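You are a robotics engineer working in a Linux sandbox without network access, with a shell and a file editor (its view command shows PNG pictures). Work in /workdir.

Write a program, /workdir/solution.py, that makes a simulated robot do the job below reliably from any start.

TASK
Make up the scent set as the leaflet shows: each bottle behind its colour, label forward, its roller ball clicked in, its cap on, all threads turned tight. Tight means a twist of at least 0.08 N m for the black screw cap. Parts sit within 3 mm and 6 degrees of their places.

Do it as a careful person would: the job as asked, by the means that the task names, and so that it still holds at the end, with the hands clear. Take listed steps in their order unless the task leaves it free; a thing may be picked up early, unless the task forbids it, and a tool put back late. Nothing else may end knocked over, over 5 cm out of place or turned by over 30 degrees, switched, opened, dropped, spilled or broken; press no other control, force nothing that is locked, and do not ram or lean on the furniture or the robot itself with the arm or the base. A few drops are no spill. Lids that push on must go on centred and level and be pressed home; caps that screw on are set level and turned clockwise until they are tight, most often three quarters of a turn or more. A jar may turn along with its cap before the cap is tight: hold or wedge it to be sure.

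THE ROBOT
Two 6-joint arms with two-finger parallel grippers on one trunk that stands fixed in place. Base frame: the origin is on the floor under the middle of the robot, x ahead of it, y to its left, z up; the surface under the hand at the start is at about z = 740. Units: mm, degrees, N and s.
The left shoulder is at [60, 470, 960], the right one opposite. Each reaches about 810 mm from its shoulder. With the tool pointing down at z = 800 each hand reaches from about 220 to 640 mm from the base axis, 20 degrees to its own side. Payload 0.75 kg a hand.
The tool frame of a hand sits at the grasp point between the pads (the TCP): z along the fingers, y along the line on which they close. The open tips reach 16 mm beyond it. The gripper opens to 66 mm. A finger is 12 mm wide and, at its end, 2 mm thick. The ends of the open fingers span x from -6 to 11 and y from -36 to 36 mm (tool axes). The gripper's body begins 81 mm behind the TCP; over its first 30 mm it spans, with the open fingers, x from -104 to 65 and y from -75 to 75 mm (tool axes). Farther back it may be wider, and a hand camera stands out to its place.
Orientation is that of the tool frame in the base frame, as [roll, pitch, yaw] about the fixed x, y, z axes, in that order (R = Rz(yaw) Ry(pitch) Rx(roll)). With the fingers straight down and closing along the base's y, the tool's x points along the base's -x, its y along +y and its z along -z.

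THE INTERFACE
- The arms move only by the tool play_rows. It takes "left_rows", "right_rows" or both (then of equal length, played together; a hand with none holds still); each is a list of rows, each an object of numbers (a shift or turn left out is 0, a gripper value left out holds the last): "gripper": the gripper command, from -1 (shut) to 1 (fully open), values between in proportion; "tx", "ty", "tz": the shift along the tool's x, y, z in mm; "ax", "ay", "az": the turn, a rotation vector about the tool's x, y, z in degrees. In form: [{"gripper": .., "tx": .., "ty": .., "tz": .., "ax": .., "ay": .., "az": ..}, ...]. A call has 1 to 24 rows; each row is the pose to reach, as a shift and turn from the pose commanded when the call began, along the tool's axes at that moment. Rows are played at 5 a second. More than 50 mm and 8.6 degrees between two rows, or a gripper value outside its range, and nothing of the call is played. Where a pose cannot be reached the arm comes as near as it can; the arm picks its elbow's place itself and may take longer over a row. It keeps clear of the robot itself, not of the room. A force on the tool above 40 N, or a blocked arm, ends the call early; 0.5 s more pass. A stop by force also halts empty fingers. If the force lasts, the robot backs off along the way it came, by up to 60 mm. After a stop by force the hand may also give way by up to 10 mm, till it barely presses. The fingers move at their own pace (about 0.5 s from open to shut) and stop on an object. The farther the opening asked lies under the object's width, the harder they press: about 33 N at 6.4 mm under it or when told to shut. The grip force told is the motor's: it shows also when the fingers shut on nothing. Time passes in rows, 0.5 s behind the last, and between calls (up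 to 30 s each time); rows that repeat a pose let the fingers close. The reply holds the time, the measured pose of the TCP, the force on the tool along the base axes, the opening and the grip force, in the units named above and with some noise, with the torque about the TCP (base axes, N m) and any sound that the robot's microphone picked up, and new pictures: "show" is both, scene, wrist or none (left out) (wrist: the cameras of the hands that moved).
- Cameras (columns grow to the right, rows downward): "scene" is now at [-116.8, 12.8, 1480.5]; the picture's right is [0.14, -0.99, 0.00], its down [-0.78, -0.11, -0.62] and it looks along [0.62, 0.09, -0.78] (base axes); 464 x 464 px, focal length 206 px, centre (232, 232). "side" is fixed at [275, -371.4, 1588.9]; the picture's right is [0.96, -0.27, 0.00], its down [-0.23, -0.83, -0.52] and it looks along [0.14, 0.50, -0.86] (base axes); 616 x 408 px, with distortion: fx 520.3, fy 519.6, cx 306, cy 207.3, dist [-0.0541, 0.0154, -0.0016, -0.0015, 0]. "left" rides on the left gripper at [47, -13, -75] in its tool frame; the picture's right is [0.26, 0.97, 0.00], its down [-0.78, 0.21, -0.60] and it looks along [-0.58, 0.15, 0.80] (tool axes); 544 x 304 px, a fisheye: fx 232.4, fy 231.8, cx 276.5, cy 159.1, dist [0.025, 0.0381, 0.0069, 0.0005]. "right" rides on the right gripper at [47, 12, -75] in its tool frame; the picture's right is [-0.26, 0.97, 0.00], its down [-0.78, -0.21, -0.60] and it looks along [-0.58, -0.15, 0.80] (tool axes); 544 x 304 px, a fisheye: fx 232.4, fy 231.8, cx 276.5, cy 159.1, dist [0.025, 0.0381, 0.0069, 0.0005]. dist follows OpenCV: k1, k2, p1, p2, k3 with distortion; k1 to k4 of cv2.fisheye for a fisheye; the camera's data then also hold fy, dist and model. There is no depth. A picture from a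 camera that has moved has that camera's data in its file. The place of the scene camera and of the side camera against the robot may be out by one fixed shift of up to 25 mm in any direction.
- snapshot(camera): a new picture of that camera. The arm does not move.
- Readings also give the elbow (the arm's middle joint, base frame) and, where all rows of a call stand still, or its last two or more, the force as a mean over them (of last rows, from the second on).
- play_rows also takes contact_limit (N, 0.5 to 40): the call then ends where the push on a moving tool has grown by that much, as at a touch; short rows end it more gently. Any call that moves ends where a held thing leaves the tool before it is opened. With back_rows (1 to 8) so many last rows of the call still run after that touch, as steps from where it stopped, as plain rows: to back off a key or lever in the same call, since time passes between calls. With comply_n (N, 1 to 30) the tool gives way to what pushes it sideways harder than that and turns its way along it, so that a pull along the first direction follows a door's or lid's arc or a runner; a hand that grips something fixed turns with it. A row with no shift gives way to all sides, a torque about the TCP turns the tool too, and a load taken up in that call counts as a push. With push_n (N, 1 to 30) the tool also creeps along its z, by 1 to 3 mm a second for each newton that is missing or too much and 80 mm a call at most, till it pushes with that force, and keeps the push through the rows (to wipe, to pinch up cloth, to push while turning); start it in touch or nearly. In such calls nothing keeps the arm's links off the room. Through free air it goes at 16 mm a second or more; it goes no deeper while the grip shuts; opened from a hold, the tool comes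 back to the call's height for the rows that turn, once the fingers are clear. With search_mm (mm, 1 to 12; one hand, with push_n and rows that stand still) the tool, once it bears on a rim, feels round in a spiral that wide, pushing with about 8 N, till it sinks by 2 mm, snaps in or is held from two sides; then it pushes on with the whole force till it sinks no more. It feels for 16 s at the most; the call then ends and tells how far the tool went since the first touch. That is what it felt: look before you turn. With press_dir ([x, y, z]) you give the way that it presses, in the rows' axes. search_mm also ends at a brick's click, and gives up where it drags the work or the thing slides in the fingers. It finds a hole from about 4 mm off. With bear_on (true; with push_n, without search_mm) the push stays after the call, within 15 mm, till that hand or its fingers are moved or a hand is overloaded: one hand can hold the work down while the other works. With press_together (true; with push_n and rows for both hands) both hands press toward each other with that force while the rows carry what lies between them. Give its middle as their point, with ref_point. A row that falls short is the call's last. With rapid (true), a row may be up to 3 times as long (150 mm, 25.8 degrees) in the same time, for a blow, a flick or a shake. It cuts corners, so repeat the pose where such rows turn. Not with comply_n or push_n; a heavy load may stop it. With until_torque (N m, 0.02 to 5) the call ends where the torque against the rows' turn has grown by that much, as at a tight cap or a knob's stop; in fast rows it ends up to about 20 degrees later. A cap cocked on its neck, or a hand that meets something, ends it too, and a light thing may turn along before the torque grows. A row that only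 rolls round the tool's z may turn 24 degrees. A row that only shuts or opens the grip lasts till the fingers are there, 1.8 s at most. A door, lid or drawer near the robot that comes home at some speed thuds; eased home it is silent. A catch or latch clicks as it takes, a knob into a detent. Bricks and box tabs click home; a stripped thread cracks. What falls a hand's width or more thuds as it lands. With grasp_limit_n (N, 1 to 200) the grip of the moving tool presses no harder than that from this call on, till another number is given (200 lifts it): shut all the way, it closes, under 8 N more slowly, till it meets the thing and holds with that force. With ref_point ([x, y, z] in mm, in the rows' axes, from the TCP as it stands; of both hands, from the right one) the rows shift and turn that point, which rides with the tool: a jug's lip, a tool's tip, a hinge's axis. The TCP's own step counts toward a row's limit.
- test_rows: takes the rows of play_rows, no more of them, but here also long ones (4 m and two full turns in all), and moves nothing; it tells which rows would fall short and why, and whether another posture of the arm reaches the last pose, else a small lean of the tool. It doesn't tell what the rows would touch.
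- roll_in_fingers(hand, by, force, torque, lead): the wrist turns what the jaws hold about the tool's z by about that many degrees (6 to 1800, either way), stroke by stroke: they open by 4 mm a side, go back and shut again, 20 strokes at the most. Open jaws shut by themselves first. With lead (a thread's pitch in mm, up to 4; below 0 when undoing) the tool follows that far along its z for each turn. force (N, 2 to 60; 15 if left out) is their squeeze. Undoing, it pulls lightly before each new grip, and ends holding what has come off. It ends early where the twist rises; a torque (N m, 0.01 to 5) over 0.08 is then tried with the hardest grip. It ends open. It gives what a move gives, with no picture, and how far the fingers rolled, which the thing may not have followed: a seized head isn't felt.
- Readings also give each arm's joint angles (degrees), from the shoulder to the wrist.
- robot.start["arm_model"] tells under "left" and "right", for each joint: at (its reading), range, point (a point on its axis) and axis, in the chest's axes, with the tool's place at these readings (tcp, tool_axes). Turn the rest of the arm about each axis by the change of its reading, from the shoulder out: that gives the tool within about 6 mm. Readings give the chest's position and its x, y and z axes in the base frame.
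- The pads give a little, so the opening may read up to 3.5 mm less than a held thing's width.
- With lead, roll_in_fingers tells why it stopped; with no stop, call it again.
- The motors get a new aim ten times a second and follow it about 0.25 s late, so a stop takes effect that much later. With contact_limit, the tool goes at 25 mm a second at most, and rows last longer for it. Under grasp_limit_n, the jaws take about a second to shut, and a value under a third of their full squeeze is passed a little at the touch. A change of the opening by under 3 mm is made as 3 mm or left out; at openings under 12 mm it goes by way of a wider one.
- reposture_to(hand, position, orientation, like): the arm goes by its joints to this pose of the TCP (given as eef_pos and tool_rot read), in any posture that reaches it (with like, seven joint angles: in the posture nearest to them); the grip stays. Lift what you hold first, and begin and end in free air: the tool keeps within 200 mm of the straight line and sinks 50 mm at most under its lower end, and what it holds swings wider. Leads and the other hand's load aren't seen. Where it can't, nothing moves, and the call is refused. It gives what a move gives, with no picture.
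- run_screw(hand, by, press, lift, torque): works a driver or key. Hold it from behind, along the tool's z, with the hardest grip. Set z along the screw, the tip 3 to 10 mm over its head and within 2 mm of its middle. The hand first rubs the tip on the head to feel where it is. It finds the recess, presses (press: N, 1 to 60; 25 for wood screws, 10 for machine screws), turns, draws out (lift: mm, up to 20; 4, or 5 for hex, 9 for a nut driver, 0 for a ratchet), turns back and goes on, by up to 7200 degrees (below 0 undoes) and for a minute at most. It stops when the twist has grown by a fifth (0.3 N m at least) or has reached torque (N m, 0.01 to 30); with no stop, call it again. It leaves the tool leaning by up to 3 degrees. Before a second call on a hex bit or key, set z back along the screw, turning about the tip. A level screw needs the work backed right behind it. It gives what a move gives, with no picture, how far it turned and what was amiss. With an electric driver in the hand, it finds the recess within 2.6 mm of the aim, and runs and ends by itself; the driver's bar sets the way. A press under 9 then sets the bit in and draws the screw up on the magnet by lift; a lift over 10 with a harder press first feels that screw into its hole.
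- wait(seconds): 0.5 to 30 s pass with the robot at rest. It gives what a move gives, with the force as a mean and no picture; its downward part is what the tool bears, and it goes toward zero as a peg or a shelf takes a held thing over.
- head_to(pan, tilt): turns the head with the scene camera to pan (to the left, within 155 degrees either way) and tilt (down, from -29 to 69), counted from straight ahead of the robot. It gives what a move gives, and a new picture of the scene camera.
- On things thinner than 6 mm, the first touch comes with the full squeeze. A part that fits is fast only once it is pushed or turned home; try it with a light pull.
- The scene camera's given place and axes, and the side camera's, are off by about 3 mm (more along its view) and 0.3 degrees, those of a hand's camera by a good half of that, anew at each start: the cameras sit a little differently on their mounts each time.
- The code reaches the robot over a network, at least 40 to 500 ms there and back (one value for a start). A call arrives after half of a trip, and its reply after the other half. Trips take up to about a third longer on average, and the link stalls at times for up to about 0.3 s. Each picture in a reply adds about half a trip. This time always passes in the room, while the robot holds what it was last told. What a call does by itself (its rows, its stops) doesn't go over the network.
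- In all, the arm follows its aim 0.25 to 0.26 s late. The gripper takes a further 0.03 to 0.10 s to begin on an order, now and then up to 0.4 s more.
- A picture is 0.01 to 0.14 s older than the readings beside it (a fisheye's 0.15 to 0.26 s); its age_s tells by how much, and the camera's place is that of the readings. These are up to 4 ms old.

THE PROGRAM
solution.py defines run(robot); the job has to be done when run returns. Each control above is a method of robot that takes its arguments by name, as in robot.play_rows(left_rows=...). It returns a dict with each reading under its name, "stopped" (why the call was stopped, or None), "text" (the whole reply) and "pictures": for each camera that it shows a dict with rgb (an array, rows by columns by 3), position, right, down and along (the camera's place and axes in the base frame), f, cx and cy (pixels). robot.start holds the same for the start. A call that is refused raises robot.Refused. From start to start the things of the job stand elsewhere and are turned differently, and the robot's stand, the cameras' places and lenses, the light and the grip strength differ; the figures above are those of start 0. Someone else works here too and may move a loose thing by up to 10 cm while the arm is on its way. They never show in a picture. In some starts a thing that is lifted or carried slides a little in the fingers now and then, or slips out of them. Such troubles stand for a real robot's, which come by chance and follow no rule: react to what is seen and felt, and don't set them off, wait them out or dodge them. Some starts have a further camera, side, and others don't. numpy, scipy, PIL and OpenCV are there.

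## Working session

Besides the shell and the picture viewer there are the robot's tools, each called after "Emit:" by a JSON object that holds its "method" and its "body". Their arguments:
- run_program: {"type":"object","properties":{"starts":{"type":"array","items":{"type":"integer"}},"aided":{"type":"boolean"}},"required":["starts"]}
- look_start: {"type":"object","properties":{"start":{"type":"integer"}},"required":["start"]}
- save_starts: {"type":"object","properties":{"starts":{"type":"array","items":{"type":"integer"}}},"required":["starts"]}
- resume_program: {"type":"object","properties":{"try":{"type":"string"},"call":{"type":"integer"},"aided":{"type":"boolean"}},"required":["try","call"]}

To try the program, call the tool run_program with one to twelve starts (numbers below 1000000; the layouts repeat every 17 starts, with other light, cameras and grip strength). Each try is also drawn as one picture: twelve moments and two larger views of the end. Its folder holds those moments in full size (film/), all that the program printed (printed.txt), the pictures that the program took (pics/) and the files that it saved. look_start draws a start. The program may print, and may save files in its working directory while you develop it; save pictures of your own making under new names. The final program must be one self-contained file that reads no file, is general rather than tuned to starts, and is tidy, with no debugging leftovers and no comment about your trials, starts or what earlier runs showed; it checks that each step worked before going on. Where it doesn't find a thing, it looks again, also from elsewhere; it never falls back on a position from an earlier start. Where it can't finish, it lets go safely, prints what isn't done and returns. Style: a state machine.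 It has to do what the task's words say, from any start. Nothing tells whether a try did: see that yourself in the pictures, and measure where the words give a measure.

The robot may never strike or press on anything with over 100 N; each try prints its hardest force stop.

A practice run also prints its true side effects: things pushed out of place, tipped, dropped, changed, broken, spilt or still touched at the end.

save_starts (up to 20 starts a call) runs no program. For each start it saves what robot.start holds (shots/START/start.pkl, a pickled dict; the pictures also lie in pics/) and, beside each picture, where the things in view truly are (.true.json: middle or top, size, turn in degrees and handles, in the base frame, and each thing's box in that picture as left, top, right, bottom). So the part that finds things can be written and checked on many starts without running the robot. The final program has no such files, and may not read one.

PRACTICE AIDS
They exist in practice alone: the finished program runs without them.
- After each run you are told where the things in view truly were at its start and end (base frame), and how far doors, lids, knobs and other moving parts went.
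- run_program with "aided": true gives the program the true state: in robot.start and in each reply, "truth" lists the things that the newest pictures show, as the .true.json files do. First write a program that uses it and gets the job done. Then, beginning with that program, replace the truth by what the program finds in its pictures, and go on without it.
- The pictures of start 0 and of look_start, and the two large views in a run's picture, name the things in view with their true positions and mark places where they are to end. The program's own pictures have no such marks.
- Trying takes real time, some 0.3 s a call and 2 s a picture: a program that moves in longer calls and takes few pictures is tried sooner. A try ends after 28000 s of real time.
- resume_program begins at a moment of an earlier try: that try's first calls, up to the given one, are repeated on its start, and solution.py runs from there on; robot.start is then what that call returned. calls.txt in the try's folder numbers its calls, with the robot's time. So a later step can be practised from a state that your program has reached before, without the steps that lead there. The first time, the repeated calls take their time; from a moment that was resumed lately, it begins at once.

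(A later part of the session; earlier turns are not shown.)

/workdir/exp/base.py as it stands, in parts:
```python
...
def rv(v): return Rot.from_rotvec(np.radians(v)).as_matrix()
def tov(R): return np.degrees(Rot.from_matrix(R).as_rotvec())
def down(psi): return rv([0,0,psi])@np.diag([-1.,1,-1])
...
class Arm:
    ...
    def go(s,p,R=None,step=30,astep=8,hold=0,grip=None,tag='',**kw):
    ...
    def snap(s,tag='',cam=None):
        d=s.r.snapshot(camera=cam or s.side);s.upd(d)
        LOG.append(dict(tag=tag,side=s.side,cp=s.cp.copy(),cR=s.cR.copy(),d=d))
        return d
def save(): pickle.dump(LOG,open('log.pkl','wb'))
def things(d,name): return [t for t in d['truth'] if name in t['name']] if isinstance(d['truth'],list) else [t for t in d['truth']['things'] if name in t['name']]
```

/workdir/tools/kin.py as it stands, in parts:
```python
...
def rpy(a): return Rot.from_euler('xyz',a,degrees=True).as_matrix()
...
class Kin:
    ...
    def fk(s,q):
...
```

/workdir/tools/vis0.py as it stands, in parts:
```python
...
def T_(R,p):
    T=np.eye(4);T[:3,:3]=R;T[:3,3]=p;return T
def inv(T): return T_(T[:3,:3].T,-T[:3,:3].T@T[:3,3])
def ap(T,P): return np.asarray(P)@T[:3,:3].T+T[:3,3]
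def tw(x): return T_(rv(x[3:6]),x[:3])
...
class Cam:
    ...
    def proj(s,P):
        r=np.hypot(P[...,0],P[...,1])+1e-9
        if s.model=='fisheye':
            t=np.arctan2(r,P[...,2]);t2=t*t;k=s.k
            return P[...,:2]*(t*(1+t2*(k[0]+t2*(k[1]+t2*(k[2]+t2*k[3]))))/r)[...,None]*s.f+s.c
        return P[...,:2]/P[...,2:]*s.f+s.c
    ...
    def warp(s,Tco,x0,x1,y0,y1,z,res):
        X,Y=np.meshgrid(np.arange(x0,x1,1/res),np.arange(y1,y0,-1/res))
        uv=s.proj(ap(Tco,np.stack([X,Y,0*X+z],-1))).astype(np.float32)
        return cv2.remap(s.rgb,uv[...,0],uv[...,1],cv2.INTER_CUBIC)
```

View /workdir/v/a.png

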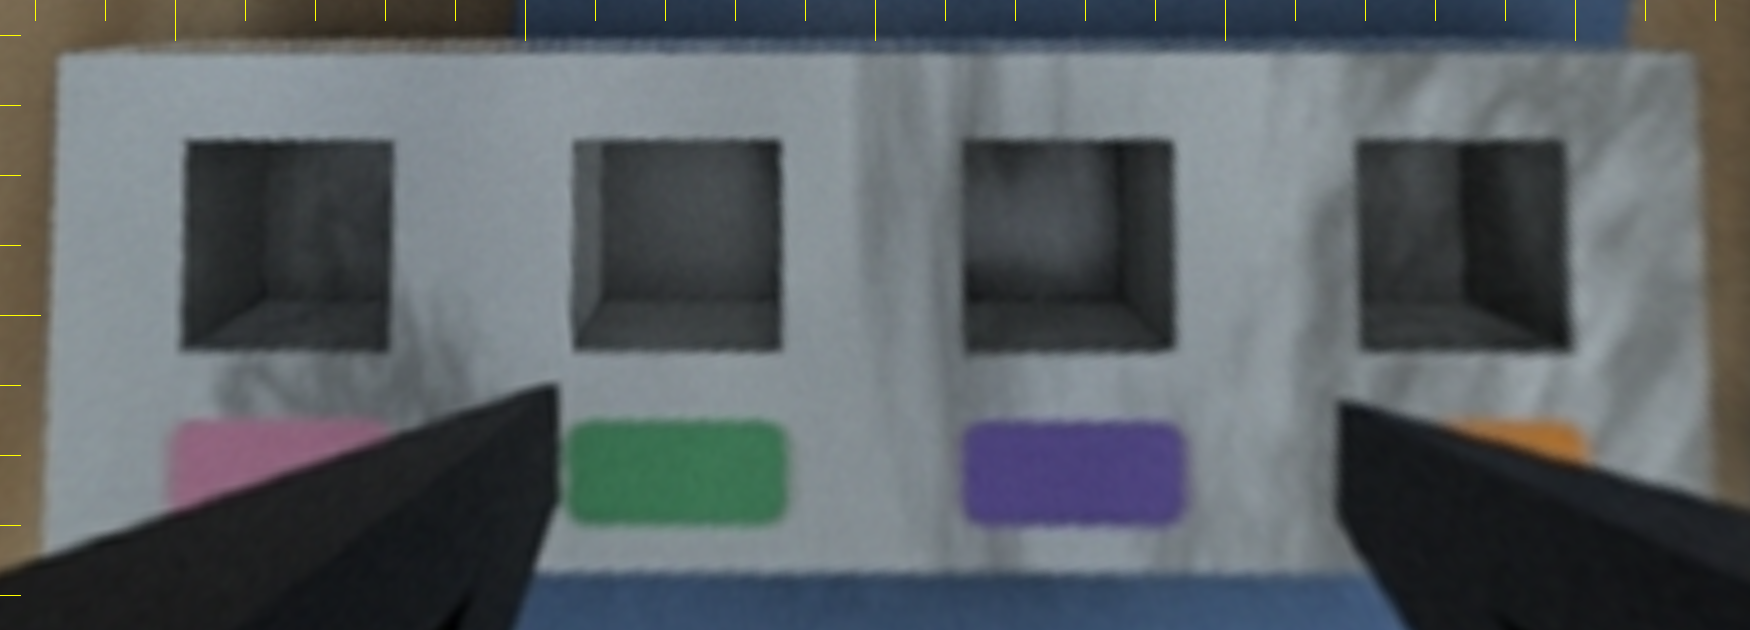

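```bash
cd /workdir; cat > exp/e2.py <<'E'
def run(robot):
    A={s:Arm(robot,s) for s in('left','right')}
    b=things(robot.start,'marble')[0];c=np.array(b['centre'])
    rng=np.random.default_rng(1)
    for side,sg in(('left',1),('right',-1)):
        a=A[side];o=A['right' if sg==1 else 'left']
        o.go([300,-sg*350,1000],down(0))
        a.go([c[0]-30,c[1],950],down(0))
        sh=np.array([60,sg*470])
        for i in range(22):
            psi=rng.uniform(-120,120)-sg*40
            p=np.array([c[0]+rng.uniform(-70,20),c[1]+rng.uniform(-50,50)+sg*20,rng.uniform(850,910)])
            u=p[:2]-sh;dist=np.linalg.norm(u);u/=dist
            lean=max(rng.choice([0,0,15,25]),np.degrees(np.arcsin(max(0,dist-570)/200)))
            R=rv(np.array([u[1],-u[0],0])*lean)@down(psi)
            mid=down(-sg*40)
            if np.linalg.norm(tov(a.cR.T@R))>150: a.go(a.cp,mid)
            a.go(p,R,hold=2,tag='pose');a.snap('pose')
        p=np.array([c[0]-40,c[1]+sg*30,850]);a.go(p,down(-sg*70),hold=2,tag='home');a.snap('step')
        for ax in range(3):
            for s in (2,2,2,2,2,-2,-2,-2,-2,-2,-2,-2,-2,2,2,2):
                p[ax]+=s;a.go(p,hold=1,tag=f'step{ax}');a.snap('step')
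        a.go([300,sg*350,1000],down(0))
    save()
E
cat exp/base.py exp/e2.py > solution.py
```

```text
(no output)
```

Emit:
{"method": "run_program", "body": {"starts": [9,5], "aided": true}}

```text
start 9: the program ran to its end; ended at 303 s after 297 calls; force stops 0; side effects: none; picture: runs/004_start9/film.png
truly, at the start (base frame, mm): marble tester block middle [422.0, 7.0, 769.0], turned -5.0 degrees; pink scent bottle middle [381.0, 345.0, 790.0], turned -91.0 degrees; green scent bottle middle [478.0, 280.0, 790.0], turned -79.0 degrees; purple scent bottle middle [389.0, 271.0, 790.0], turned -75.0 degrees; orange scent bottle middle [469.0, 370.0, 790.0], turned -116.0 degrees; roller ball middle [403.0, -85.0, 768.0], turned -84.0 degrees; black screw cap middle [383.0, -155.0, 765.0], turned -171.0 degrees; roller ball middle [447.0, -80.0, 768.0], turned -84.0 degrees; black screw cap middle [452.0, -157.0, 769.0], turned -84.0 degrees; roller ball middle [491.0, -76.0, 768.0], turned -84.0 degrees; black screw cap middle [501.0, -140.0, 769.0], turned -84.0 degrees; roller ball middle [535.0, -71.0, 768.0], turned -84.0 degrees; black screw cap middle [551.0, -147.0, 769.0], turned -84.0 degrees; blue work board middle [451.0, 101.0, 752.0], turned -84.0 degrees; scent set leaflet middle [691.0, 106.0, 873.0], turned -81.0 degrees
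truly, at the end (base frame, mm): marble tester block middle [422.0, 7.0, 769.0], turned -5.0 degrees; pink scent bottle middle [381.0, 345.0, 790.0], turned -91.0 degrees; green scent bottle middle [478.0, 280.0, 790.0], turned -79.0 degrees; purple scent bottle middle [389.0, 271.0, 790.0], turned -75.0 degrees; orange scent bottle middle [469.0, 370.0, 790.0], turned -116.0 degrees; roller ball middle [403.0, -85.0, 768.0], turned -84.0 degrees; black screw cap middle [383.0, -155.0, 765.0], turned -171.0 degrees; roller ball middle [447.0, -80.0, 768.0], turned -84.0 degrees; black screw cap middle [452.0, -157.0, 769.0], turned -84.0 degrees; roller ball middle [491.0, -76.0, 768.0], turned -84.0 degrees; black screw cap middle [501.0, -140.0, 769.0], turned -84.0 degrees; roller ball middle [535.0, -71.0, 768.0], turned -84.0 degrees; black screw cap middle [551.0, -147.0, 769.0], turned -84.0 degrees; yellow t-shirt middle [718.0, -340.0, 778.0], its own corners (two of the hem, then the upper outer ends) [[799.0, -323.0, 745.0], [729.0, -342.0, 745.0], [664.0, -242.0, 745.0], [783.0, -407.0, 745.0]], the middle of its top edge [631.0, -324.0, 747.0], 20% lying open; blue work board middle [451.0, 101.0, 752.0], turned -84.0 degrees; white washing tub middle [721.0, -329.0, 775.0], turned 96.0 degrees
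43. ] e=[ 12.7 -12.7  -9. ] eR=[ 0.8  -1.93 14.58] F=[-1.6 -3.1 -4.1] T=[ 0.31 -0.18 -0.01] w=65.9 g=0.0 stop=None
step2      t=282.3 p=[394.5 -36.1 842.9] e=[ 12.5 -13.1 -11.1] eR=[ 0.72 -1.81 14.58] F=[-2.7 -3.5 -4.7] T=[ 0.3  -0.18  0.  ] w=65.9 g=0.1 stop=None
step2      t=283.5 p=[395.  -35.5 845.6] e=[ 13.  -12.5 -10.4] eR=[ 0.82 -1.83 14.58] F=[ 0.1 -1.1 -4.2] T=[ 0.27 -0.16 -0.02] w=65.9 g=0.0 stop=None
step2      t=284.7 p=[394.4 -36.3 845.5] e=[ 12.4 -13.3 -12.5] eR=[ 0.55 -1.67 14.59] F=[-1.6 -2.7 -5.7] T=[ 0.3  -0.18  0.02] w=65.9 g=0.0 stop=None
step2      t=285.9 p=[393.6 -36.2 846. ] e=[ 11.6 -13.2 -14. ] eR=[ 0.47 -1.55 14.59] F=[ 0.7  0.9 -6.4] T=[ 0.28 -0.12  0.03] w=65.9 g=0.0 stop=None
step2      t=287.1 p=[393.5 -36.2 846. ] e=[ 11.5 -13.2 -12. ] eR=[ 0.47 -1.55 14.59] F=[ 0.1 -0.3 -3.9] T=[0.1  0.01 0.03] w=65.9 g=0.1 stop=None
step2      t=288.3 p=[393.6 -36.1 846. ] e=[ 11.6 -13.1 -10. ] eR=[ 0.47 -1.55 14.59] F=[ 2.   1.9 -4.1] T=[-0.23  0.24 -0.02] w=65.9 g=0.0 stop=None
step2      t=289.5 p=[394.5 -34.8 846.2] e=[ 12.5 -11.8  -7.8] eR=[ 0.72 -1.81 14.58] F=[ 6.3  7.9 -2.3] T=[-0.21  0.24 -0.04] w=65.9 g=0.0 stop=None
step2      t=290.8 p=[394.6 -34.7 846.2] e=[ 12.6 -11.7  -5.8] eR=[ 0.82 -1.83 14.58] F=[-1.2 -2.4 -0.6] T=[-0.23  0.25  0.01] w=65.9 g=0.0 stop=None
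step2      t=292.0 p=[395.5 -34.  845.7] e=[ 13.5 -11.   -4.3] eR=[ 1.15 -2.21 14.67] F=[7.2 9.6 0.9] T=[-0.23  0.26  0.02] w=65.9 g=0.0 stop=None
step2      t=293.2 p=[395.5 -33.4 844.1] e=[ 13.5 -10.4  -3.9] eR=[ 1.22 -2.33 14.67] F=[6.2 8.2 1.9] T=[-0.26  0.25  0.01] w=65.9 g=0.1 stop=None
step2      t=294.4 p=[395.4 -33.8 843.1] e=[ 13.4 -10.8  -2.9] eR=[ 1.32 -2.35 14.67] F=[5.3 6.7 0.9] T=[-0.2   0.25  0.02] w=65.9 g=0.1 stop=None
step2      t=295.6 p=[395.7 -33.4 843.2] e=[ 13.7 -10.4  -0.8] eR=[ 1.42 -2.37 14.66] F=[2.  2.1 2.4] T=[-0.25  0.25 -0.02] w=65.9 g=0.1 stop=None
step2      t=296.8 p=[395.7 -33.4 843.2] e=[ 13.7 -10.4  -2.8] eR=[ 1.4  -2.47 14.66] F=[-3.8 -4.8 -0.6] T=[ 0.27 -0.15 -0.01] w=65.9 g=0.1 stop=None
step2      t=298.0 p=[395.3 -34.  843.1] e=[ 13.3 -11.   -4.9] eR=[ 1.25 -2.23 14.67] F=[-2.4 -3.7 -0.9] T=[ 0.2  -0.1   0.02] w=65.9 g=0.1 stop=None
step2      t=299.2 p=[394.7 -34.6 843.2] e=[ 12.7 -11.6  -6.8] eR=[ 1.07 -2.09 14.67] F=[ 0.3 -0.9 -2.8] T=[ 0.3  -0.13  0.01] w=65.9 g=0.0 stop=None
           t=302.6 p=[ 392.3 -372.6  984.9] e=[ 92.3 -22.6 -15.1] eR=[ 1.9  -2.18 14.93] F=[9.4 3.5 0.3] T=[-0.05 -0.31  0.01] w=65.9 g=0.0 stop=None

start 5: the program ran to its end; ended at 385 s after 297 calls; force stops 0; side effects: none; picture: runs/004_start5/film.png
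truly, at the start (base frame, mm): marble tester block middle [419.0, 76.0, 770.0], turned -112.0 degrees; pink scent bottle middle [433.0, 325.0, 790.0], turned -95.0 degrees; green scent bottle middle [516.0, 249.0, 790.0], turned 27.0 degrees; purple scent bottle middle [436.0, 250.0, 790.0], turned -79.0 degrees; orange scent bottle middle [517.0, 347.0, 790.0], turned -115.0 degrees; roller ball middle [428.0, -106.0, 768.0], turned -88.0 degrees; black screw cap middle [422.0, -171.0, 769.0], turned -88.0 degrees; roller ball middle [472.0, -104.0, 768.0], turned -88.0 degrees; black screw cap middle [472.0, -181.0, 769.0], turned -88.0 degrees; roller ball middle [516.0, -102.0, 768.0], turned -88.0 degrees; black screw cap middle [522.0, -167.0, 769.0], turned -88.0 degrees; roller ball middle [560.0, -101.0, 768.0], turned -88.0 degrees; black screw cap middle [572.0, -177.0, 769.0], turned -88.0 degrees; blue work board middle [487.0, 77.0, 752.0], turned -88.0 degrees; scent set leaflet middle [725.0, 93.0, 873.0], turned -95.0 degrees
truly, at the end (base frame, mm): marble tester block middle [419.0, 76.0, 770.0], turned -112.0 degrees; pink scent bottle middle [433.0, 325.0, 790.0], turned -95.0 degrees; green scent bottle middle [516.0, 249.0, 790.0], turned 27.0 degrees; purple scent bottle middle [436.0, 250.0, 790.0], turned -79.0 degrees; orange scent bottle middle [517.0, 347.0, 790.0], turned -115.0 degrees; roller ball middle [428.0, -106.0, 768.0], turned -88.0 degrees; black screw cap middle [422.0, -171.0, 769.0], turned -88.0 degrees; roller ball middle [472.0, -104.0, 768.0], turned -88.0 degrees; black screw cap middle [472.0, -181.0, 769.0], turned -88.0 degrees; roller ball middle [516.0, -102.0, 768.0], turned -88.0 degrees; black screw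 cap middle [522.0, -167.0, 769.0], turned -88.0 degrees; roller ball middle [560.0, -101.0, 768.0], turned -88.0 degrees; black screw cap middle [572.0, -177.0, 769.0], turned -88.0 degrees; blue work board middle [487.0, 77.0, 752.0], turned -88.0 degrees
50. ] e=[ -9.3 -73.9  -2. ] eR=[ 0.4  -1.7   4.59] F=[-5.  -7.6 -4.2] T=[ 0.32 -0.13  0.01] w=66.0 g=0.0 stop=None
step2      t=355.3 p=[369.6 -28.1 850.3] e=[ -9.4 -74.1  -3.7] eR=[ 0.31 -1.67  4.59] F=[ 0.7  0.9 -4.2] T=[ 0.25 -0.09  0.  ] w=66.0 g=0.0 stop=None
step2      t=357.1 p=[369.2 -28.8 850.8] e=[ -9.8 -74.8  -5.2] eR=[ 0.15 -1.52  4.59] F=[-2.3 -4.4 -5.5] T=[ 0.32 -0.13  0.02] w=66.0 g=0.1 stop=None
step2      t=358.8 p=[368.9 -29.2 850.8] e=[-10.1 -75.2  -7.2] eR=[-0.04 -1.46  4.59] F=[-0.3 -0.4 -6.9] T=[ 0.32 -0.12 -0.02] w=66.0 g=0.1 stop=None
step2      t=360.6 p=[368.7 -29.1 852.3] e=[-10.3 -75.1  -7.7] eR=[-0.11 -1.33  4.6 ] F=[-2.6 -1.4 -6.5] T=[ 0.34 -0.13  0.  ] w=66.0 g=0.1 stop=None
step2      t=362.3 p=[368.8 -29.1 852.4] e=[-10.2 -75.1  -5.6] eR=[-0.11 -1.33  4.6 ] F=[-1.3 -2.8 -5.2] T=[ 0.07  0.03 -0.04] w=66.0 g=0.0 stop=None
step2      t=364.1 p=[369.  -28.8 852.4] e=[-10.  -74.8  -3.6] eR=[-0.04 -1.46  4.59] F=[ 0.8  1.  -3. ] T=[-0.2   0.2  -0.01] w=66.0 g=0.1 stop=None
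step2      t=365.9 p=[369.7 -27.4 852.3] e=[ -9.3 -73.4  -1.7] eR=[ 0.31 -1.67  4.59] F=[ 4.7  6.6 -1.8] T=[-0.21  0.24 -0.03] w=66.0 g=0.0 stop=None
step2      t=367.7 p=[370.  -27.  852.3] e=[ -9.  -73.    0.3] eR=[ 0.4  -1.7   4.59] F=[ 0.7  1.  -1. ] T=[-0.23  0.25 -0.02] w=66.0 g=0.1 stop=None
step2      t=369.4 p=[370.5 -26.4 852.2] e=[ -8.5 -72.4   2.2] eR=[ 0.66 -1.89  4.58] F=[5.6 5.8 0.2] T=[-0.27  0.27  0.01] w=66.0 g=0.0 stop=None
step2      t=371.2 p=[371.3 -25.3 852.3] e=[ -7.7 -71.3   4.3] eR=[ 0.91 -2.08  4.68] F=[5.7 9.6 1.7] T=[-0.23  0.26 -0.06] w=66.0 g=0.0 stop=None
step2      t=372.9 p=[371.6 -24.9 851.8] e=[ -7.4 -70.9   5.8] eR=[ 1.07 -2.23  4.67] F=[4.9 7.2 2.2] T=[-0.24  0.28 -0.04] w=66.0 g=0.0 stop=None
step2      t=374.6 p=[371.5 -24.5 851.2] e=[ -7.5 -70.5   7.2] eR=[ 1.23 -2.39  4.67] F=[5.4 5.6 3. ] T=[-0.23  0.24  0.01] w=66.0 g=0.1 stop=None
step2      t=376.4 p=[371.5 -24.5 851.2] e=[ -7.5 -70.5   5.2] eR=[ 1.23 -2.39  4.67] F=[3.3 5.8 0.7] T=[ 0.23 -0.07  0.01] w=66.0 g=0.1 stop=None
step2      t=378.1 p=[371.3 -24.8 851.2] e=[ -7.7 -70.8   3.2] eR=[ 1.17 -2.26  4.67] F=[4.  3.7 0.4] T=[ 0.31 -0.11 -0.02] w=66.0 g=0.1 stop=None
step2      t=380.0 p=[370.5 -26.2 851.2] e=[ -8.5 -72.2   1.2] eR=[ 0.72 -2.01  4.68] F=[ 0.5  0.8 -1.8] T=[ 0.27 -0.11  0.  ] w=66.0 g=0.1 stop=None
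           t=384.4 p=[ 319.7 -428.1  994.7] e=[ 19.7 -78.1  -5.3] eR=[ 1.59 -2.13  4.93] F=[10.6  2.7  0.9] T=[-0.1  -0.23 -0.01] w=66.0 g=0.1 stop=None
```

```bash
cd /workdir; python3 - <<'E'
import pickle,sys
sys.path.insert(0,'tools')
from kin import *
for n in (9,5):
  st=pickle.load(open(f'shots/{n}/start.pkl','rb'))
  L=pickle.load(open(f'runs/004_start{n}/log.pkl','rb'))
  K={s:Kin(st,s) for s in('left','right')}
  pe=None
  for l in L:
    d=l['d'];s=l['side']
    if 'rows' not in l or l['tag'].startswith('step'): continue
    extra=[x for x in d['text'].split('\n') if not x.startswith(('left_','right_','chest','head','time')) and 'allow a turn' not in x]
    q=np.array(d[s+'_joint angles'])[J]
    e=np.array(d[s+'_eef_pos'])-l['cp']
    if extra or d['stopped'] or (pe is not None and np.linalg.norm(e-pe)>22): print(n,s,l['tag'],l['cp'],e,q,d['stopped'],extra)
    pe=e
E
```

```text
9 right  [392.   7. 950.] [-1.3 -7.8  4.2] [ 54.7  58.8  13.8   0.2 107.3  54.6] None ['right hand out of reach, approached as far as the arm can: row 13 (row 13: the arm is stretched; short by 7.0 mm and 0.0 degrees)']
9 right  [405.73  28.77 891.38] [-2.33 -6.57  2.22] [55.5 63.7 16.1 -1.1 97.5  0.2] None ['right hand out of reach, approached as far as the arm can: row 7 (row 7: the arm is stretched; short by 1.0 mm and 7.0 degrees)']
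9 right pose [363.2   10.36 861.27] [  4.5  -17.56 -12.17] [ 54.   32.6  87.8  11.6  34.8 -91.9] None []
9 right pose [427.71 -23.99 908.48] [ 8.89 -0.51  1.82] [49.8 49.5 40.5 -0.1 85.3 59.2] None []
9 right pose [370.11  35.82 895.5 ] [ -2.81 -16.82 -13.4 ] [  57.7   45.1   54.4    0.4   72.7 -102.5] None []
9 right  [ 300. -350. 1000.] [ 92.3 -22.6 -15.1] [ 15.4  -2.1 107.1   1.6  72.7   0.1] None []
5 right  [389.  76. 950.] [-14.6 -69.6   7.2] [ 56.6  57.6  15.7   0.  107.2  56.5] None ['right hand out of reach, approached as far as the arm can: row 13 (row 13: the arm is stretched; short by 13.0 mm and 0.0 degrees)']
5 right  [402.73  97.77 891.38] [-14.53 -70.27   8.32] [57.1 63.5 15.3 -1.5 99.3 11.7] None ['right hand out of reach, approached as far as the arm can: row 9 (row 9: the arm is stretched; short by 1.0 mm and 5.0 degrees)']
5 right pose [367.11 104.82 895.5 ] [-14.91 -75.82  -8.5 ] [ 59.1  33.7  77.4   2.2  44.6 -92.9] None []
5 right  [ 300. -350. 1000.] [ 19.7 -78.1  -5.3] [  8.1 -18.1 121.5   1.4  74.4   2.8] None []
```

```bash
cd /workdir; cat > tools/blk0.py <<'E'
from vis0 import *
import pickle
def rect(cx,cy,w,h,z=0,step=4,m=2):
    P=[];N=[]
    for sx in(-1,1):
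        for t in np.arange(-(h/2-m),h/2-m+.01,(h-2*m)/max(1,round((h-2*m)/step))): P.append([cx+sx*w/2,cy+t,z]);N.append([sx,0,0])
        for t in np.arange(-(w/2-m),w/2-m+.01,(w-2*m)/max(1,round((w-2*m)/step))): P.append([cx+t,cy+sx*h/2,z]);N.append([0,sx,0])
    return np.array(P),np.array(N,float)
G0=np.array([56,29.6,10,32,15,-22,232,72.])
def blockpts(g):
    P=[];N=[];K=[]
    for i in range(4):
        x=(i-1.5)*g[0]
        for k,(c,w,h,m) in enumerate([(g[2],g[1],g[1],2),(g[5],g[3],g[4],4)]):
            p,n=rect(0,0,[30,32][k],[30,15][k],m=m);p=p*[w/[30,32][k],h/[30,15][k],1]+[x,c,0];P.append(p);N.append(n);K+=[k]*len(p)
    p,n=rect(0,0,232,72,step=6);P.append(p*[g[6]/232,g[7]/72,1]);N.append(n);K+=[2]*len(p)
    return np.vstack(P),np.vstack(N),np.array(K)
def chans(rgb):
    f=cv2.GaussianBlur(rgb.astype(np.float32),(0,0),0.7)
    lum=f.mean(2);ch=f.max(2)-f.min(2)
    return lum,ch
def search(ch,uv,n,rng):
    s=np.arange(-rng-1,rng+1.01,0.5)
    pts=uv[:,None]+n[:,None]*s[None,:,None]
    v=map_coordinates(ch,[pts[...,1],pts[...,0]],order=1,mode='nearest')
    g=v[:,2:]-v[:,:-2];s=s[1:-1]
    i=np.argmax((g*np.exp(-.5*(s/rng)**2))[:,1:-1],1)+1;r=np.arange(len(i))
    a,b,c=g[r,i-1],g[r,i],g[r,i+1]
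    return s[i]+0.5*np.clip(0.5*(a-c)/np.minimum(a-2*b+c,-1e-6),-1,1),b,v
def measure(cam,T,g,rng,C,fm):
    P,N,K=blockpts(g)
    Pc=ap(T,P);uv=cam.proj(Pc);n=cam.proj(ap(T,P+N*.1))-uv
    t=cam.proj(ap(T,P+np.cross(N,[0,0,1])*.1))-uv;m=np.c_[t[:,1],-t[:,0]];m/=np.linalg.norm(m,axis=1)[:,None];n=m*np.sign((m*n).sum(1))[:,None]
    ok=(uv[:,0]>4)&(uv[:,0]<539)&(uv[:,1]>4)&(uv[:,1]<299)&(np.linalg.norm(uv-cam.c,axis=1)<275)
    ii=np.clip(uv.astype(int),0,[543,303]);ok&=~fm[ii[:,1],ii[:,0]]
    eye=inv(T)[:3,3];ok&=(K<2)|(((eye-P)*N).sum(1)<0)
    off=np.zeros(len(P));st=off.copy()
    for k,ch in enumerate([C[0],-C[1],C[0]*-1+C[1]]):
        j=ok&(K==k)
        if j.any(): off[j],st[j],_=search(ch,uv[j],n[j],rng)
    ok&=st>3
    return ok,uv+n*off[:,None],n
def fit(cam,T,g,fm,rngs=(8,5,3,2,2)):
    C=chans(cam.rgb);P=blockpts(g)[0]
    for rng in rngs:
        ok,U,n=measure(cam,T,g,rng,C,fm)
        r=least_squares(lambda x:((cam.proj(ap(T@tw(x),P[ok]))-U[ok])*n[ok]).sum(1),np.zeros(6),loss='cauchy',f_scale=rng/6,max_nfev=8)
        T=T@tw(r.x)
    return T,ok,U,n,r.fun
def coarse(cam,T,fm):
    W=cam.warp(T,-150,150,-70,70,0,1).astype(np.float32)
    lum=W.mean(2);ch=W.max(2)-W.min(2);white=np.clip((lum-2*ch)/np.percentile(lum,90),0,1)
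    c2=Cam.__new__(Cam);c2.__dict__=dict(cam.__dict__);c2.rgb=(~fm).astype(np.float32);V=c2.warp(T,-150,150,-70,70,0,1)
    t=np.zeros((92,252),np.float32);t[10:82,10:242]=1
    for i in range(4):
        x=126+int((i-1.5)*56);t[21:51,x-15:x+15]=0;t[61:76,x-16:x+16]=-.5
    best=(-1e9,)
    for a in range(-8,9,2):
      for sc in(.94,1,1.06):
        tt=cv2.warpAffine(t,cv2.getRotationMatrix2D((126,46),a,sc),(252,92));tt-=tt.mean()
        m=cv2.matchTemplate(((white-.35)*V).astype(np.float32),tt,cv2.TM_CCORR);_,v,_,l=cv2.minMaxLoc(m)
        if v>best[0]:best=(v,a,l,sc)
    _,a,l,sc=best
    T=T@T_(rv([0,0,a]),[l[0]+126-150,70-l[1]-46,0]);T[:3,3]/=sc
    return T
E
cat > tools/cal1.py <<'E'
from blk0 import *
out={}
for n in (9,5):
  L=pickle.load(open(f'runs/004_start{n}/log.pkl','rb'))
  Tb={9:T_(rv([0,0,-5]),[422,7,786]),5:T_(rv([0,0,-112]),[419,76,787])}[n]
  for side in('left','right'):
    idx=[i for i,l in enumerate(L) if l['side']==side and l['d'].get('pictures')]
    st=np.array([L[i]['d']['pictures'][side]['rgb'].max(2) for i in idx[:23]]).astype(float)
    fm=cv2.dilate((np.percentile(st,85,axis=0)<70).astype(np.uint8),np.ones((7,7)))>0
    R=[]
    for i in idx:
        cam=Cam(L[i]['d']['pictures'][side]);T=inv(cam.T)@Tb
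        T=coarse(cam,T,fm);T,ok,U,nn,res=fit(cam,T,G0,fm)
        R.append(dict(i=i,T=T,Tc=cam.T,ok=ok,U=U,n=nn,res=res,tag=L[i]['tag'],q=np.array(L[i-1]['d'][side+'_joint angles'])[J],d={k:v for k,v in L[i-1]['d'].items() if k not in('pictures','truth')},cp=L[i]['cp'],cR=L[i]['cR']))
    out[n,side]=R
    print(n,side,[(int(r['ok'].sum()),int(100*np.mean(abs(r['res'])<.6))) for r in R[:24]])
pickle.dump(out,open('v/cal1.pkl','wb'))
E
time PYTHONPATH=tools python3 tools/cal1.py
```

```text
Traceback (most recent call last):
  File "/workdir/tools/cal1.py", line 1, in <module>
    from blk0 import *
  File "/workdir/tools/blk0.py", line 1, in <module>
    from vis0 import *
  File "/workdir/tools/vis0.py", line 1, in <module>
    import cv2,numpy as np
ModuleNotFoundError: No module named 'cv2'

real	0m0.025s
user	0m0.021s
sys	0m0.004s
```

```bash
cd /workdir; echo $PYTHONPATH; time python3 tools/cal1.py
```

```text
9 left [(161, 65), (209, 68), (242, 71), (209, 78), (200, 71), (168, 51), (158, 72), (201, 63), (233, 69), (251, 67), (211, 79), (205, 62), (246, 76), (176, 69), (213, 56), (263, 67), (180, 71), (158, 50), (254, 68), (163, 63), (271, 63), (225, 77), (184, 71), (185, 71)]
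9 right [(197, 54), (221, 63), (164, 62), (200, 65), (192, 61), (230, 59), (178, 60), (165, 59), (202, 57), (159, 60), (197, 61), (189, 62), (127, 58), (167, 67), (214, 55), (130, 57), (182, 64), (231, 71), (236, 63), (149, 64), (223, 56), (233, 60), (171, 52), (171, 56)]
5 left [(266, 63), (235, 52), (190, 63), (144, 57), (220, 55), (169, 58), (230, 56), (260, 60), (179, 63), (237, 64), (175, 48), (155, 60), (193, 66), (255, 58), (166, 64), (158, 55), (173, 59), (155, 65), (196, 60), (189, 57), (227, 60), (222, 59), (234, 55), (235, 54)]
5 right [(282, 71), (212, 68), (282, 70), (241, 80), (170, 65), (282, 69), (106, 69), (170, 61), (220, 65), (83, 66), (181, 69), (97, 72), (220, 72), (140, 65), (270, 65), (229, 74), (204, 69), (225, 63), (282, 69), (139, 62), (222, 68), (128, 67), (282, 64), (282, 64)]
real	0m21.411s
user	0m21.286s
sys	0m0.284s
```

```bash
cd /workdir; cat > tools/cal2.py <<'E'
from blk0 import *
out=pickle.load(open('v/cal1.pkl','rb'))
Ls={n:pickle.load(open(f'runs/004_start{n}/log.pkl','rb')) for n in (9,5)}
P0,N0,K=blockpts(G0)
for key,R in out.items():
    R=R[:23];cam=Cam(Ls[key[0]][R[0]['i']]['d']['pictures'][key[1]]);c0=cam.c.copy();f0=cam.f.copy()
    def res(x):
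        g=G0.copy();g[[0,1,2,3,4,5,7]]+=x[:7];P=blockpts(g)[0];cam.c=c0+x[10:12];cam.f=f0*(1+x[12]/100)
        return np.concatenate([((cam.proj(ap(r['T']@tw(x[13+6*j:19+6*j]),P[r['ok']]))-r['U'][r['ok']])*r['n'][r['ok']]).sum(1)+x[7:10][K[r['ok']]] for j,r in enumerate(R)])
    from scipy.sparse import lil_matrix
    ns=np.cumsum([0]+[r['ok'].sum() for r in R]);S=lil_matrix((ns[-1],13+6*len(R)));S[:,:13]=1
    for j in range(len(R)):S[ns[j]:ns[j+1],13+6*j:19+6*j]=1
    x=np.zeros(13+6*len(R))
    from scipy.optimize._numdiff import approx_derivative,group_columns
    for it in range(12):
        e=res(x);Jm=approx_derivative(res,x,abs_step=1e-4,method='2-point',sparsity=S.tocsr()).toarray();w=1/(1+(e/(.5 if it<5 else .3))**2)
        x-=np.linalg.solve(Jm.T@(Jm*w[:,None])+1e-6*np.eye(len(x)),Jm.T@(w*e))
    print(key,G0[[0,1,2,3,4,5,7]]+x[:7],'bias',x[7:10],'c,f',x[10:13],'med',np.median(abs(e)),np.mean(abs(e)<.6))
E
time python3 tools/cal2.py
```

```text
(9, 'left') [ 54.97  30.16   8.96  29.8   13.59 -22.34  72.61] bias [-0.38  0.11 -0.26] c,f [ 0.32 -0.88  0.38] med 0.15271416380507918 0.9418531687931395
(9, 'right') [ 55.3   30.42   9.03  29.74  13.39 -22.18  72.86] bias [-0.53  0.39  0.32] c,f [ 0.38 -0.64  0.86] med 0.16921092671086146 0.9405554280468212
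(5, 'left') [ 55.22  30.32   9.    30.02  13.62 -22.19  71.95] bias [-0.39  0.13  0.36] c,f [0.38 1.31 0.83] med 0.14661653124539578 0.9423076923076923
(5, 'right') [ 55.34  30.35   9.06  32.56  15.67 -22.43  71.49] bias [-0.44 -1.02  0.73] c,f [ 0.47 -1.52 -1.04] med 0.1374236650006555 0.9659310049282194
real	0m2.353s
user	0m4.241s
sys	0m0.184s
```

```bash
cd /workdir; sed -i 's/^G0=.*/G0=np.array([55,30.2,9,30,14,-22,232,72.])/' tools/blk0.py
python3 - <<'E'
import re
s=open('tools/blk0.py').read()
s=s.replace("f=cv2.GaussianBlur(rgb.astype(np.float32),(0,0),0.7)","f=cv2.GaussianBlur((255*(rgb/255.)**2.2*3).astype(np.float32),(0,0),0.7)")
open('tools/blk0.py','w').write(s)
E
python3 tools/cal1.py | cut -c1-150; python3 tools/cal2.py
```

```text
9 left [(165, 92), (209, 85), (240, 87), (212, 80), (201, 90), (164, 96), (158, 88), (201, 85), (233, 86), (247, 92), (210, 81), (206, 89), (246, 86),
9 right [(197, 82), (223, 85), (164, 91), (201, 86), (193, 83), (228, 91), (178, 80), (152, 85), (199, 96), (157, 85), (198, 89), (188, 80), (127, 82)
5 left [(268, 92), (202, 89), (192, 84), (141, 100), (219, 89), (169, 87), (232, 89), (234, 91), (179, 87), (237, 91), (175, 83), (157, 87), (193, 89)
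5 right [(282, 89), (213, 84), (282, 89), (241, 89), (141, 90), (282, 89), (117, 91), (170, 91), (218, 87), (84, 90), (181, 91), (96, 93), (220, 87), 
(9, 'left') [ 54.93  30.     8.92  29.14  13.24 -22.26  72.58] bias [-0.08  0.51 -0.49] c,f [ 0.28 -1.05  0.43] med 0.15784541399476648 0.9028882377563834
(9, 'right') [ 55.2   30.2    8.76  28.94  12.94 -22.34  73.  ] bias [-0.08  0.93 -0.05] c,f [0.11 0.11 0.77] med 0.18657301511399815 0.867633517495396
(5, 'left') [ 55.1   30.22   8.89  29.68  13.74 -22.18  71.92] bias [-0.08  0.18  0.13] c,f [0.32 0.18 0.69] med 0.15091456127734187 0.8898659045944164
(5, 'right') [ 55.25  30.3    8.93  32.78  16.09 -22.47  71.46] bias [-0.12 -1.05  0.38] c,f [ 0.77 -2.32 -0.74] med 0.1364168637453797 0.9545750923712236
```

```bash
cd /workdir; sed -i 's/^G0=.*/G0=np.array([55,30.1,9,30,14,-22,232,72.])/' tools/blk0.py
python3 - <<'E'
s=open('tools/blk0.py').read()
s=s.replace("return lum,ch\n","return lum,ch,f\n")
s=s.replace("        if j.any(): off[j],st[j],_=search(ch,uv[j],n[j],rng)\n","""        if j.any():
            off[j],st[j],_=search(ch,uv[j],n[j],rng)
            if rng<=2:
                s=np.arange(-3,3.01,.5);pts=(uv[j]+n[j]*off[j][:,None])[:,None]+n[j][:,None]*s[None,:,None]
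                v=np.stack([map_coordinates(C[2][...,c],[pts[...,1],pts[...,0]],order=1,mode='nearest') for c in range(3)],-1)
                d=v[:,-3]-v[:,2];g=((v[:,2:]-v[:,:-2])*d[:,None]).sum(2);i=np.argmax(g[:,2:-2],1)+2;r=np.arange(len(i))
                a,b,c=g[r,i-1],g[r,i],g[r,i+1]
                off[j]+=s[1:-1][i]+0.5*np.clip(0.5*(a-c)/np.minimum(a-2*b+c,-1e-6),-1,1)
""")
open('tools/blk0.py','w').write(s)
E
python3 tools/cal1.py >/dev/null; python3 tools/cal2.py
cat > tools/cal3.py <<'E'
from blk0 import *
out=pickle.load(open('v/cal1.pkl','rb'))
for key,R in out.items():
    st=pickle.load(open(f'shots/{key[0]}/start.pkl','rb'));s=key[1];K=Kin(st,s)
    M=inv(T_(rpy(st[s+'_tool_rot']),st[s+'_eef_pos']))@Cam(st['pictures'][s]).T
    Tb={9:T_(rv([0,0,-5]),[422,7,786]),5:T_(rv([0,0,-112]),[419,76,787])}[key[0]]
    print(key)
    for r in R[:23:2]:
        Tt=Tb@inv(r['T'])@inv(M);Tr=r['Tc']@inv(M)
        e=tov(Tt[:3,:3]@Tr[:3,:3].T);q=r['q'];K.fk(q)
        print('  q',q.round(0),'dp',(Tt[:3,3]-Tr[:3,3]).round(1),'dR',e.round(1))
E
python3 tools/cal3.py
```

```text
(9, 'left') [ 54.94  30.05   8.83  30.88  14.15 -22.33  72.3 ] bias [-0.12  0.19 -0.58] c,f [0.58 0.86 0.69] med 0.13317206043364835 0.9655900358876927
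(9, 'right') [ 55.24  30.08   8.88  30.61  13.8  -22.28  71.98] bias [0.   0.54 0.01] c,f [0.58 1.84 0.81] med 0.11428279181728698 0.9742469533226029
(5, 'left') [ 55.37  30.17   8.95  30.74  14.01 -22.3   71.44] bias [0.05 0.39 0.32] c,f [0.14 0.98 0.07] med 0.12263138363217974 0.9760903254372371
(5, 'right') [ 55.1   30.29   9.02  31.45  14.47 -22.36  71.79] bias [-0.15  0.05  0.  ] c,f [-0.45 -1.27 -0.8 ] med 0.11566790461649731 0.9804475342168151
(9, 'left')
  q [52. 53. 37.  0. 80. 15.] dp [2.6 7.  2.9] dR [-0.8  3.1 -0.1]
  q [  50.   52.   45.    0.   84. -103.] dp [2.8 4.7 3. ] dR [-0.7  2.9  0.2]
  q [ 53.  39.  67.  -0.  73. -58.] dp [2.9 5.2 3.6] dR [-0.5  2.9  0.4]
  q [ 52.  35.  74.   0.  72. -41.] dp [3.1 5.4 3.6] dR [-0.4  3.1  0.3]
  q [ 53.  49.  52.  -0.  79. -97.] dp [2.5 4.8 3.3] dR [-0.5  2.9  0.3]
  q [51. 34. 81.  0. 50. 13.] dp [2.3 6.  2.4] dR [-0.4  2.8  0.6]
  q [ 54.  20.  98.  -0.  37. -60.] dp [4.3 6.5 2.5] dR [0.  2.7 0.7]
  q [52. 44. 62.  0. 59. 64.] dp [2.1 4.8 2.6] dR [0.  2.9 0.5]
  q [ 53.  47.  58.   0.  75. 107.] dp [0.7 3.1 4.7] dR [0.5 2.5 0.4]
  q [ 52.  51.  40.   0.  83. -48.] dp [3.3 6.5 3. ] dR [-0.5  3.  -0.1]
  q [56. 37. 78. -0. 51. 62.] dp [1.8 5.5 3.5] dR [0.2 2.9 0.7]
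  q [ 53.  44.  62.   0.  74. -16.] dp [2.5 5.4 4.3] dR [-0.2  3.1  0.3]
(9, 'right')
  q [ 52.  50.  44.   0.  87. -42.] dp [-0.2  4.8  0.9] dR [-1.6 -4.2  4.1]
  q [  54.   29.   95.    1.   32. -106.] dp [-4.9  7.6  3.3] dR [-1.7 -4.5  6.1]
  q [52. 49. 46.  0. 84. 30.] dp [-0.4  6.1  0.7] dR [-1.6 -4.   4.3]
  q [ 54.  30.  84.   0.  50. 108.] dp [-1.7  9.5  3.7] dR [-1.8 -3.8  5.8]
  q [ 55.  48.  46.   0.  74. -47.] dp [-0.5  4.6  2. ] dR [-1.3 -4.6  4. ]
  q [ 47.  33.  80.  10.  42. -15.] dp [-5.4  6.  -0.3] dR [-2.2 -4.8  5.2]
  q [ 54.  33.  88.  12.  35. -92.] dp [-5.2  5.8  1.1] dR [-1.7 -4.7  5.7]
  q [ 51.  50.  47.   0.  77. -33.] dp [-0.7  4.9  0.7] dR [-1.6 -4.2  4.5]
  q [49. 39. 71.  5. 54. 26.] dp [-3.9  6.8  1. ] dR [-2.1 -4.3  5.3]
  q [ 51.  41.  59.  -1.  78. -63.] dp [1.2 4.1 1.2] dR [-1.6 -4.1  4.7]
  q [ 50.  39.  75.  10.  42. -36.] dp [-5.9  5.8  0.1] dR [-1.9 -4.9  5.2]
  q [ 53.  44.  61.  -1.  72. -31.] dp [-0.9  5.7  1.6] dR [-1.8 -4.   5.1]
(5, 'left')
  q [48. 45. 48.  0. 86. 10.] dp [-0.1 -1.6  2.7] dR [-1.3 -0.   3.2]
  q [  46.   38.   70.    0.   72. -107.] dp [-2.4 -3.8  2.5] dR [-1.1  0.1  3.3]
  q [ 48.  28.  86.   0.  65. -63.] dp [-1.2 -4.4  2.2] dR [-1.2  0.2  3.5]
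  q [ 47.  25.  91.  -0.  65. -46.] dp [-0.9 -4.3  1.9] dR [-1.2 -0.   3.6]
  q [  48.   36.   74.   -0.   68. -102.] dp [-3.  -3.8  2.3] dR [-1.4 -0.2  3.4]
  q [46. 25. 97. -0. 44.  9.] dp [ 0.9 -1.7  2.7] dR [-1.8  0.6  3.3]
  q [ 49.  11. 112.   0.  32. -66.] dp [-0.9 -3.4  2.6] dR [-2.2  0.7  3.3]
  q [48. 32. 82. -0. 51. 60.] dp [-0.  -0.4  2.7] dR [-1.7  0.3  3.4]
  q [ 48.  34.  80.  -0.  66. 102.] dp [-1.5 -0.2  2.3] dR [-1.4  0.1  3.5]
  q [ 48.  41.  58.  -0.  81. -52.] dp [-2.4 -3.1  3.2] dR [-1.4 -0.6  3.3]
  q [52. 27. 96. -0. 43. 58.] dp [ 0.4 -1.3  2.6] dR [-1.6  0.7  3.5]
  q [ 49.  32.  83.  -0.  65. -21.] dp [-0.  -3.9  1.9] dR [-1.2  0.1  3.5]
(5, 'right')
  q [ 53.  35.  71.   0.  59. -41.] dp [ 0.1 -0.5 -1.2] dR [-1.9 -1.   0.7]
  q [  55.   27.   96.    2.   33. -106.] dp [-0.7 -1.  -1.9] dR [-1.5 -0.5  1.2]
  q [53. 35. 73.  1. 56. 32.] dp [-1.7  1.2 -2.7] dR [-2.4 -2.5  0.6]
  q [ 56.  29.  85.   0.  51. 109.] dp [ 0.6 -0.2 -1. ] dR [-2.3 -1.1  0.8]
  q [ 56.  35.  74.   1.  44. -47.] dp [-1.4  0.3 -2. ] dR [-1.8 -1.   0.8]
  q [50. 29. 85.  5. 40.  1.] dp [-1.7  0.9 -1.7] dR [-2.  -1.   0.9]
  q [ 58.  32.  88.   4.  35. -73.] dp [-1.9 -0.2 -2.5] dR [-1.7 -1.   1.1]
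  q [ 53.  35.  76.   2.  48. -23.] dp [-0.6  0.2 -1.9] dR [-1.8 -0.9  0.8]
  q [52. 34. 76.  1. 53. 40.] dp [-1.1  0.8 -2.4] dR [-2.2 -2.1  0.8]
  q [ 53.  33.  73.  -0.  66. -51.] dp [ 0.8 -1.7 -0.9] dR [-1.8 -0.9  0.7]
  q [ 52.  34.  78.   4.  41. -20.] dp [-1.8  0.8 -2. ] dR [-1.9 -1.   0.9]
  q [ 55.  42.  64.  -1.  71. -19.] dp [ 0.7 -1.  -0.7] dR [-2.  -1.3  0.6]
```

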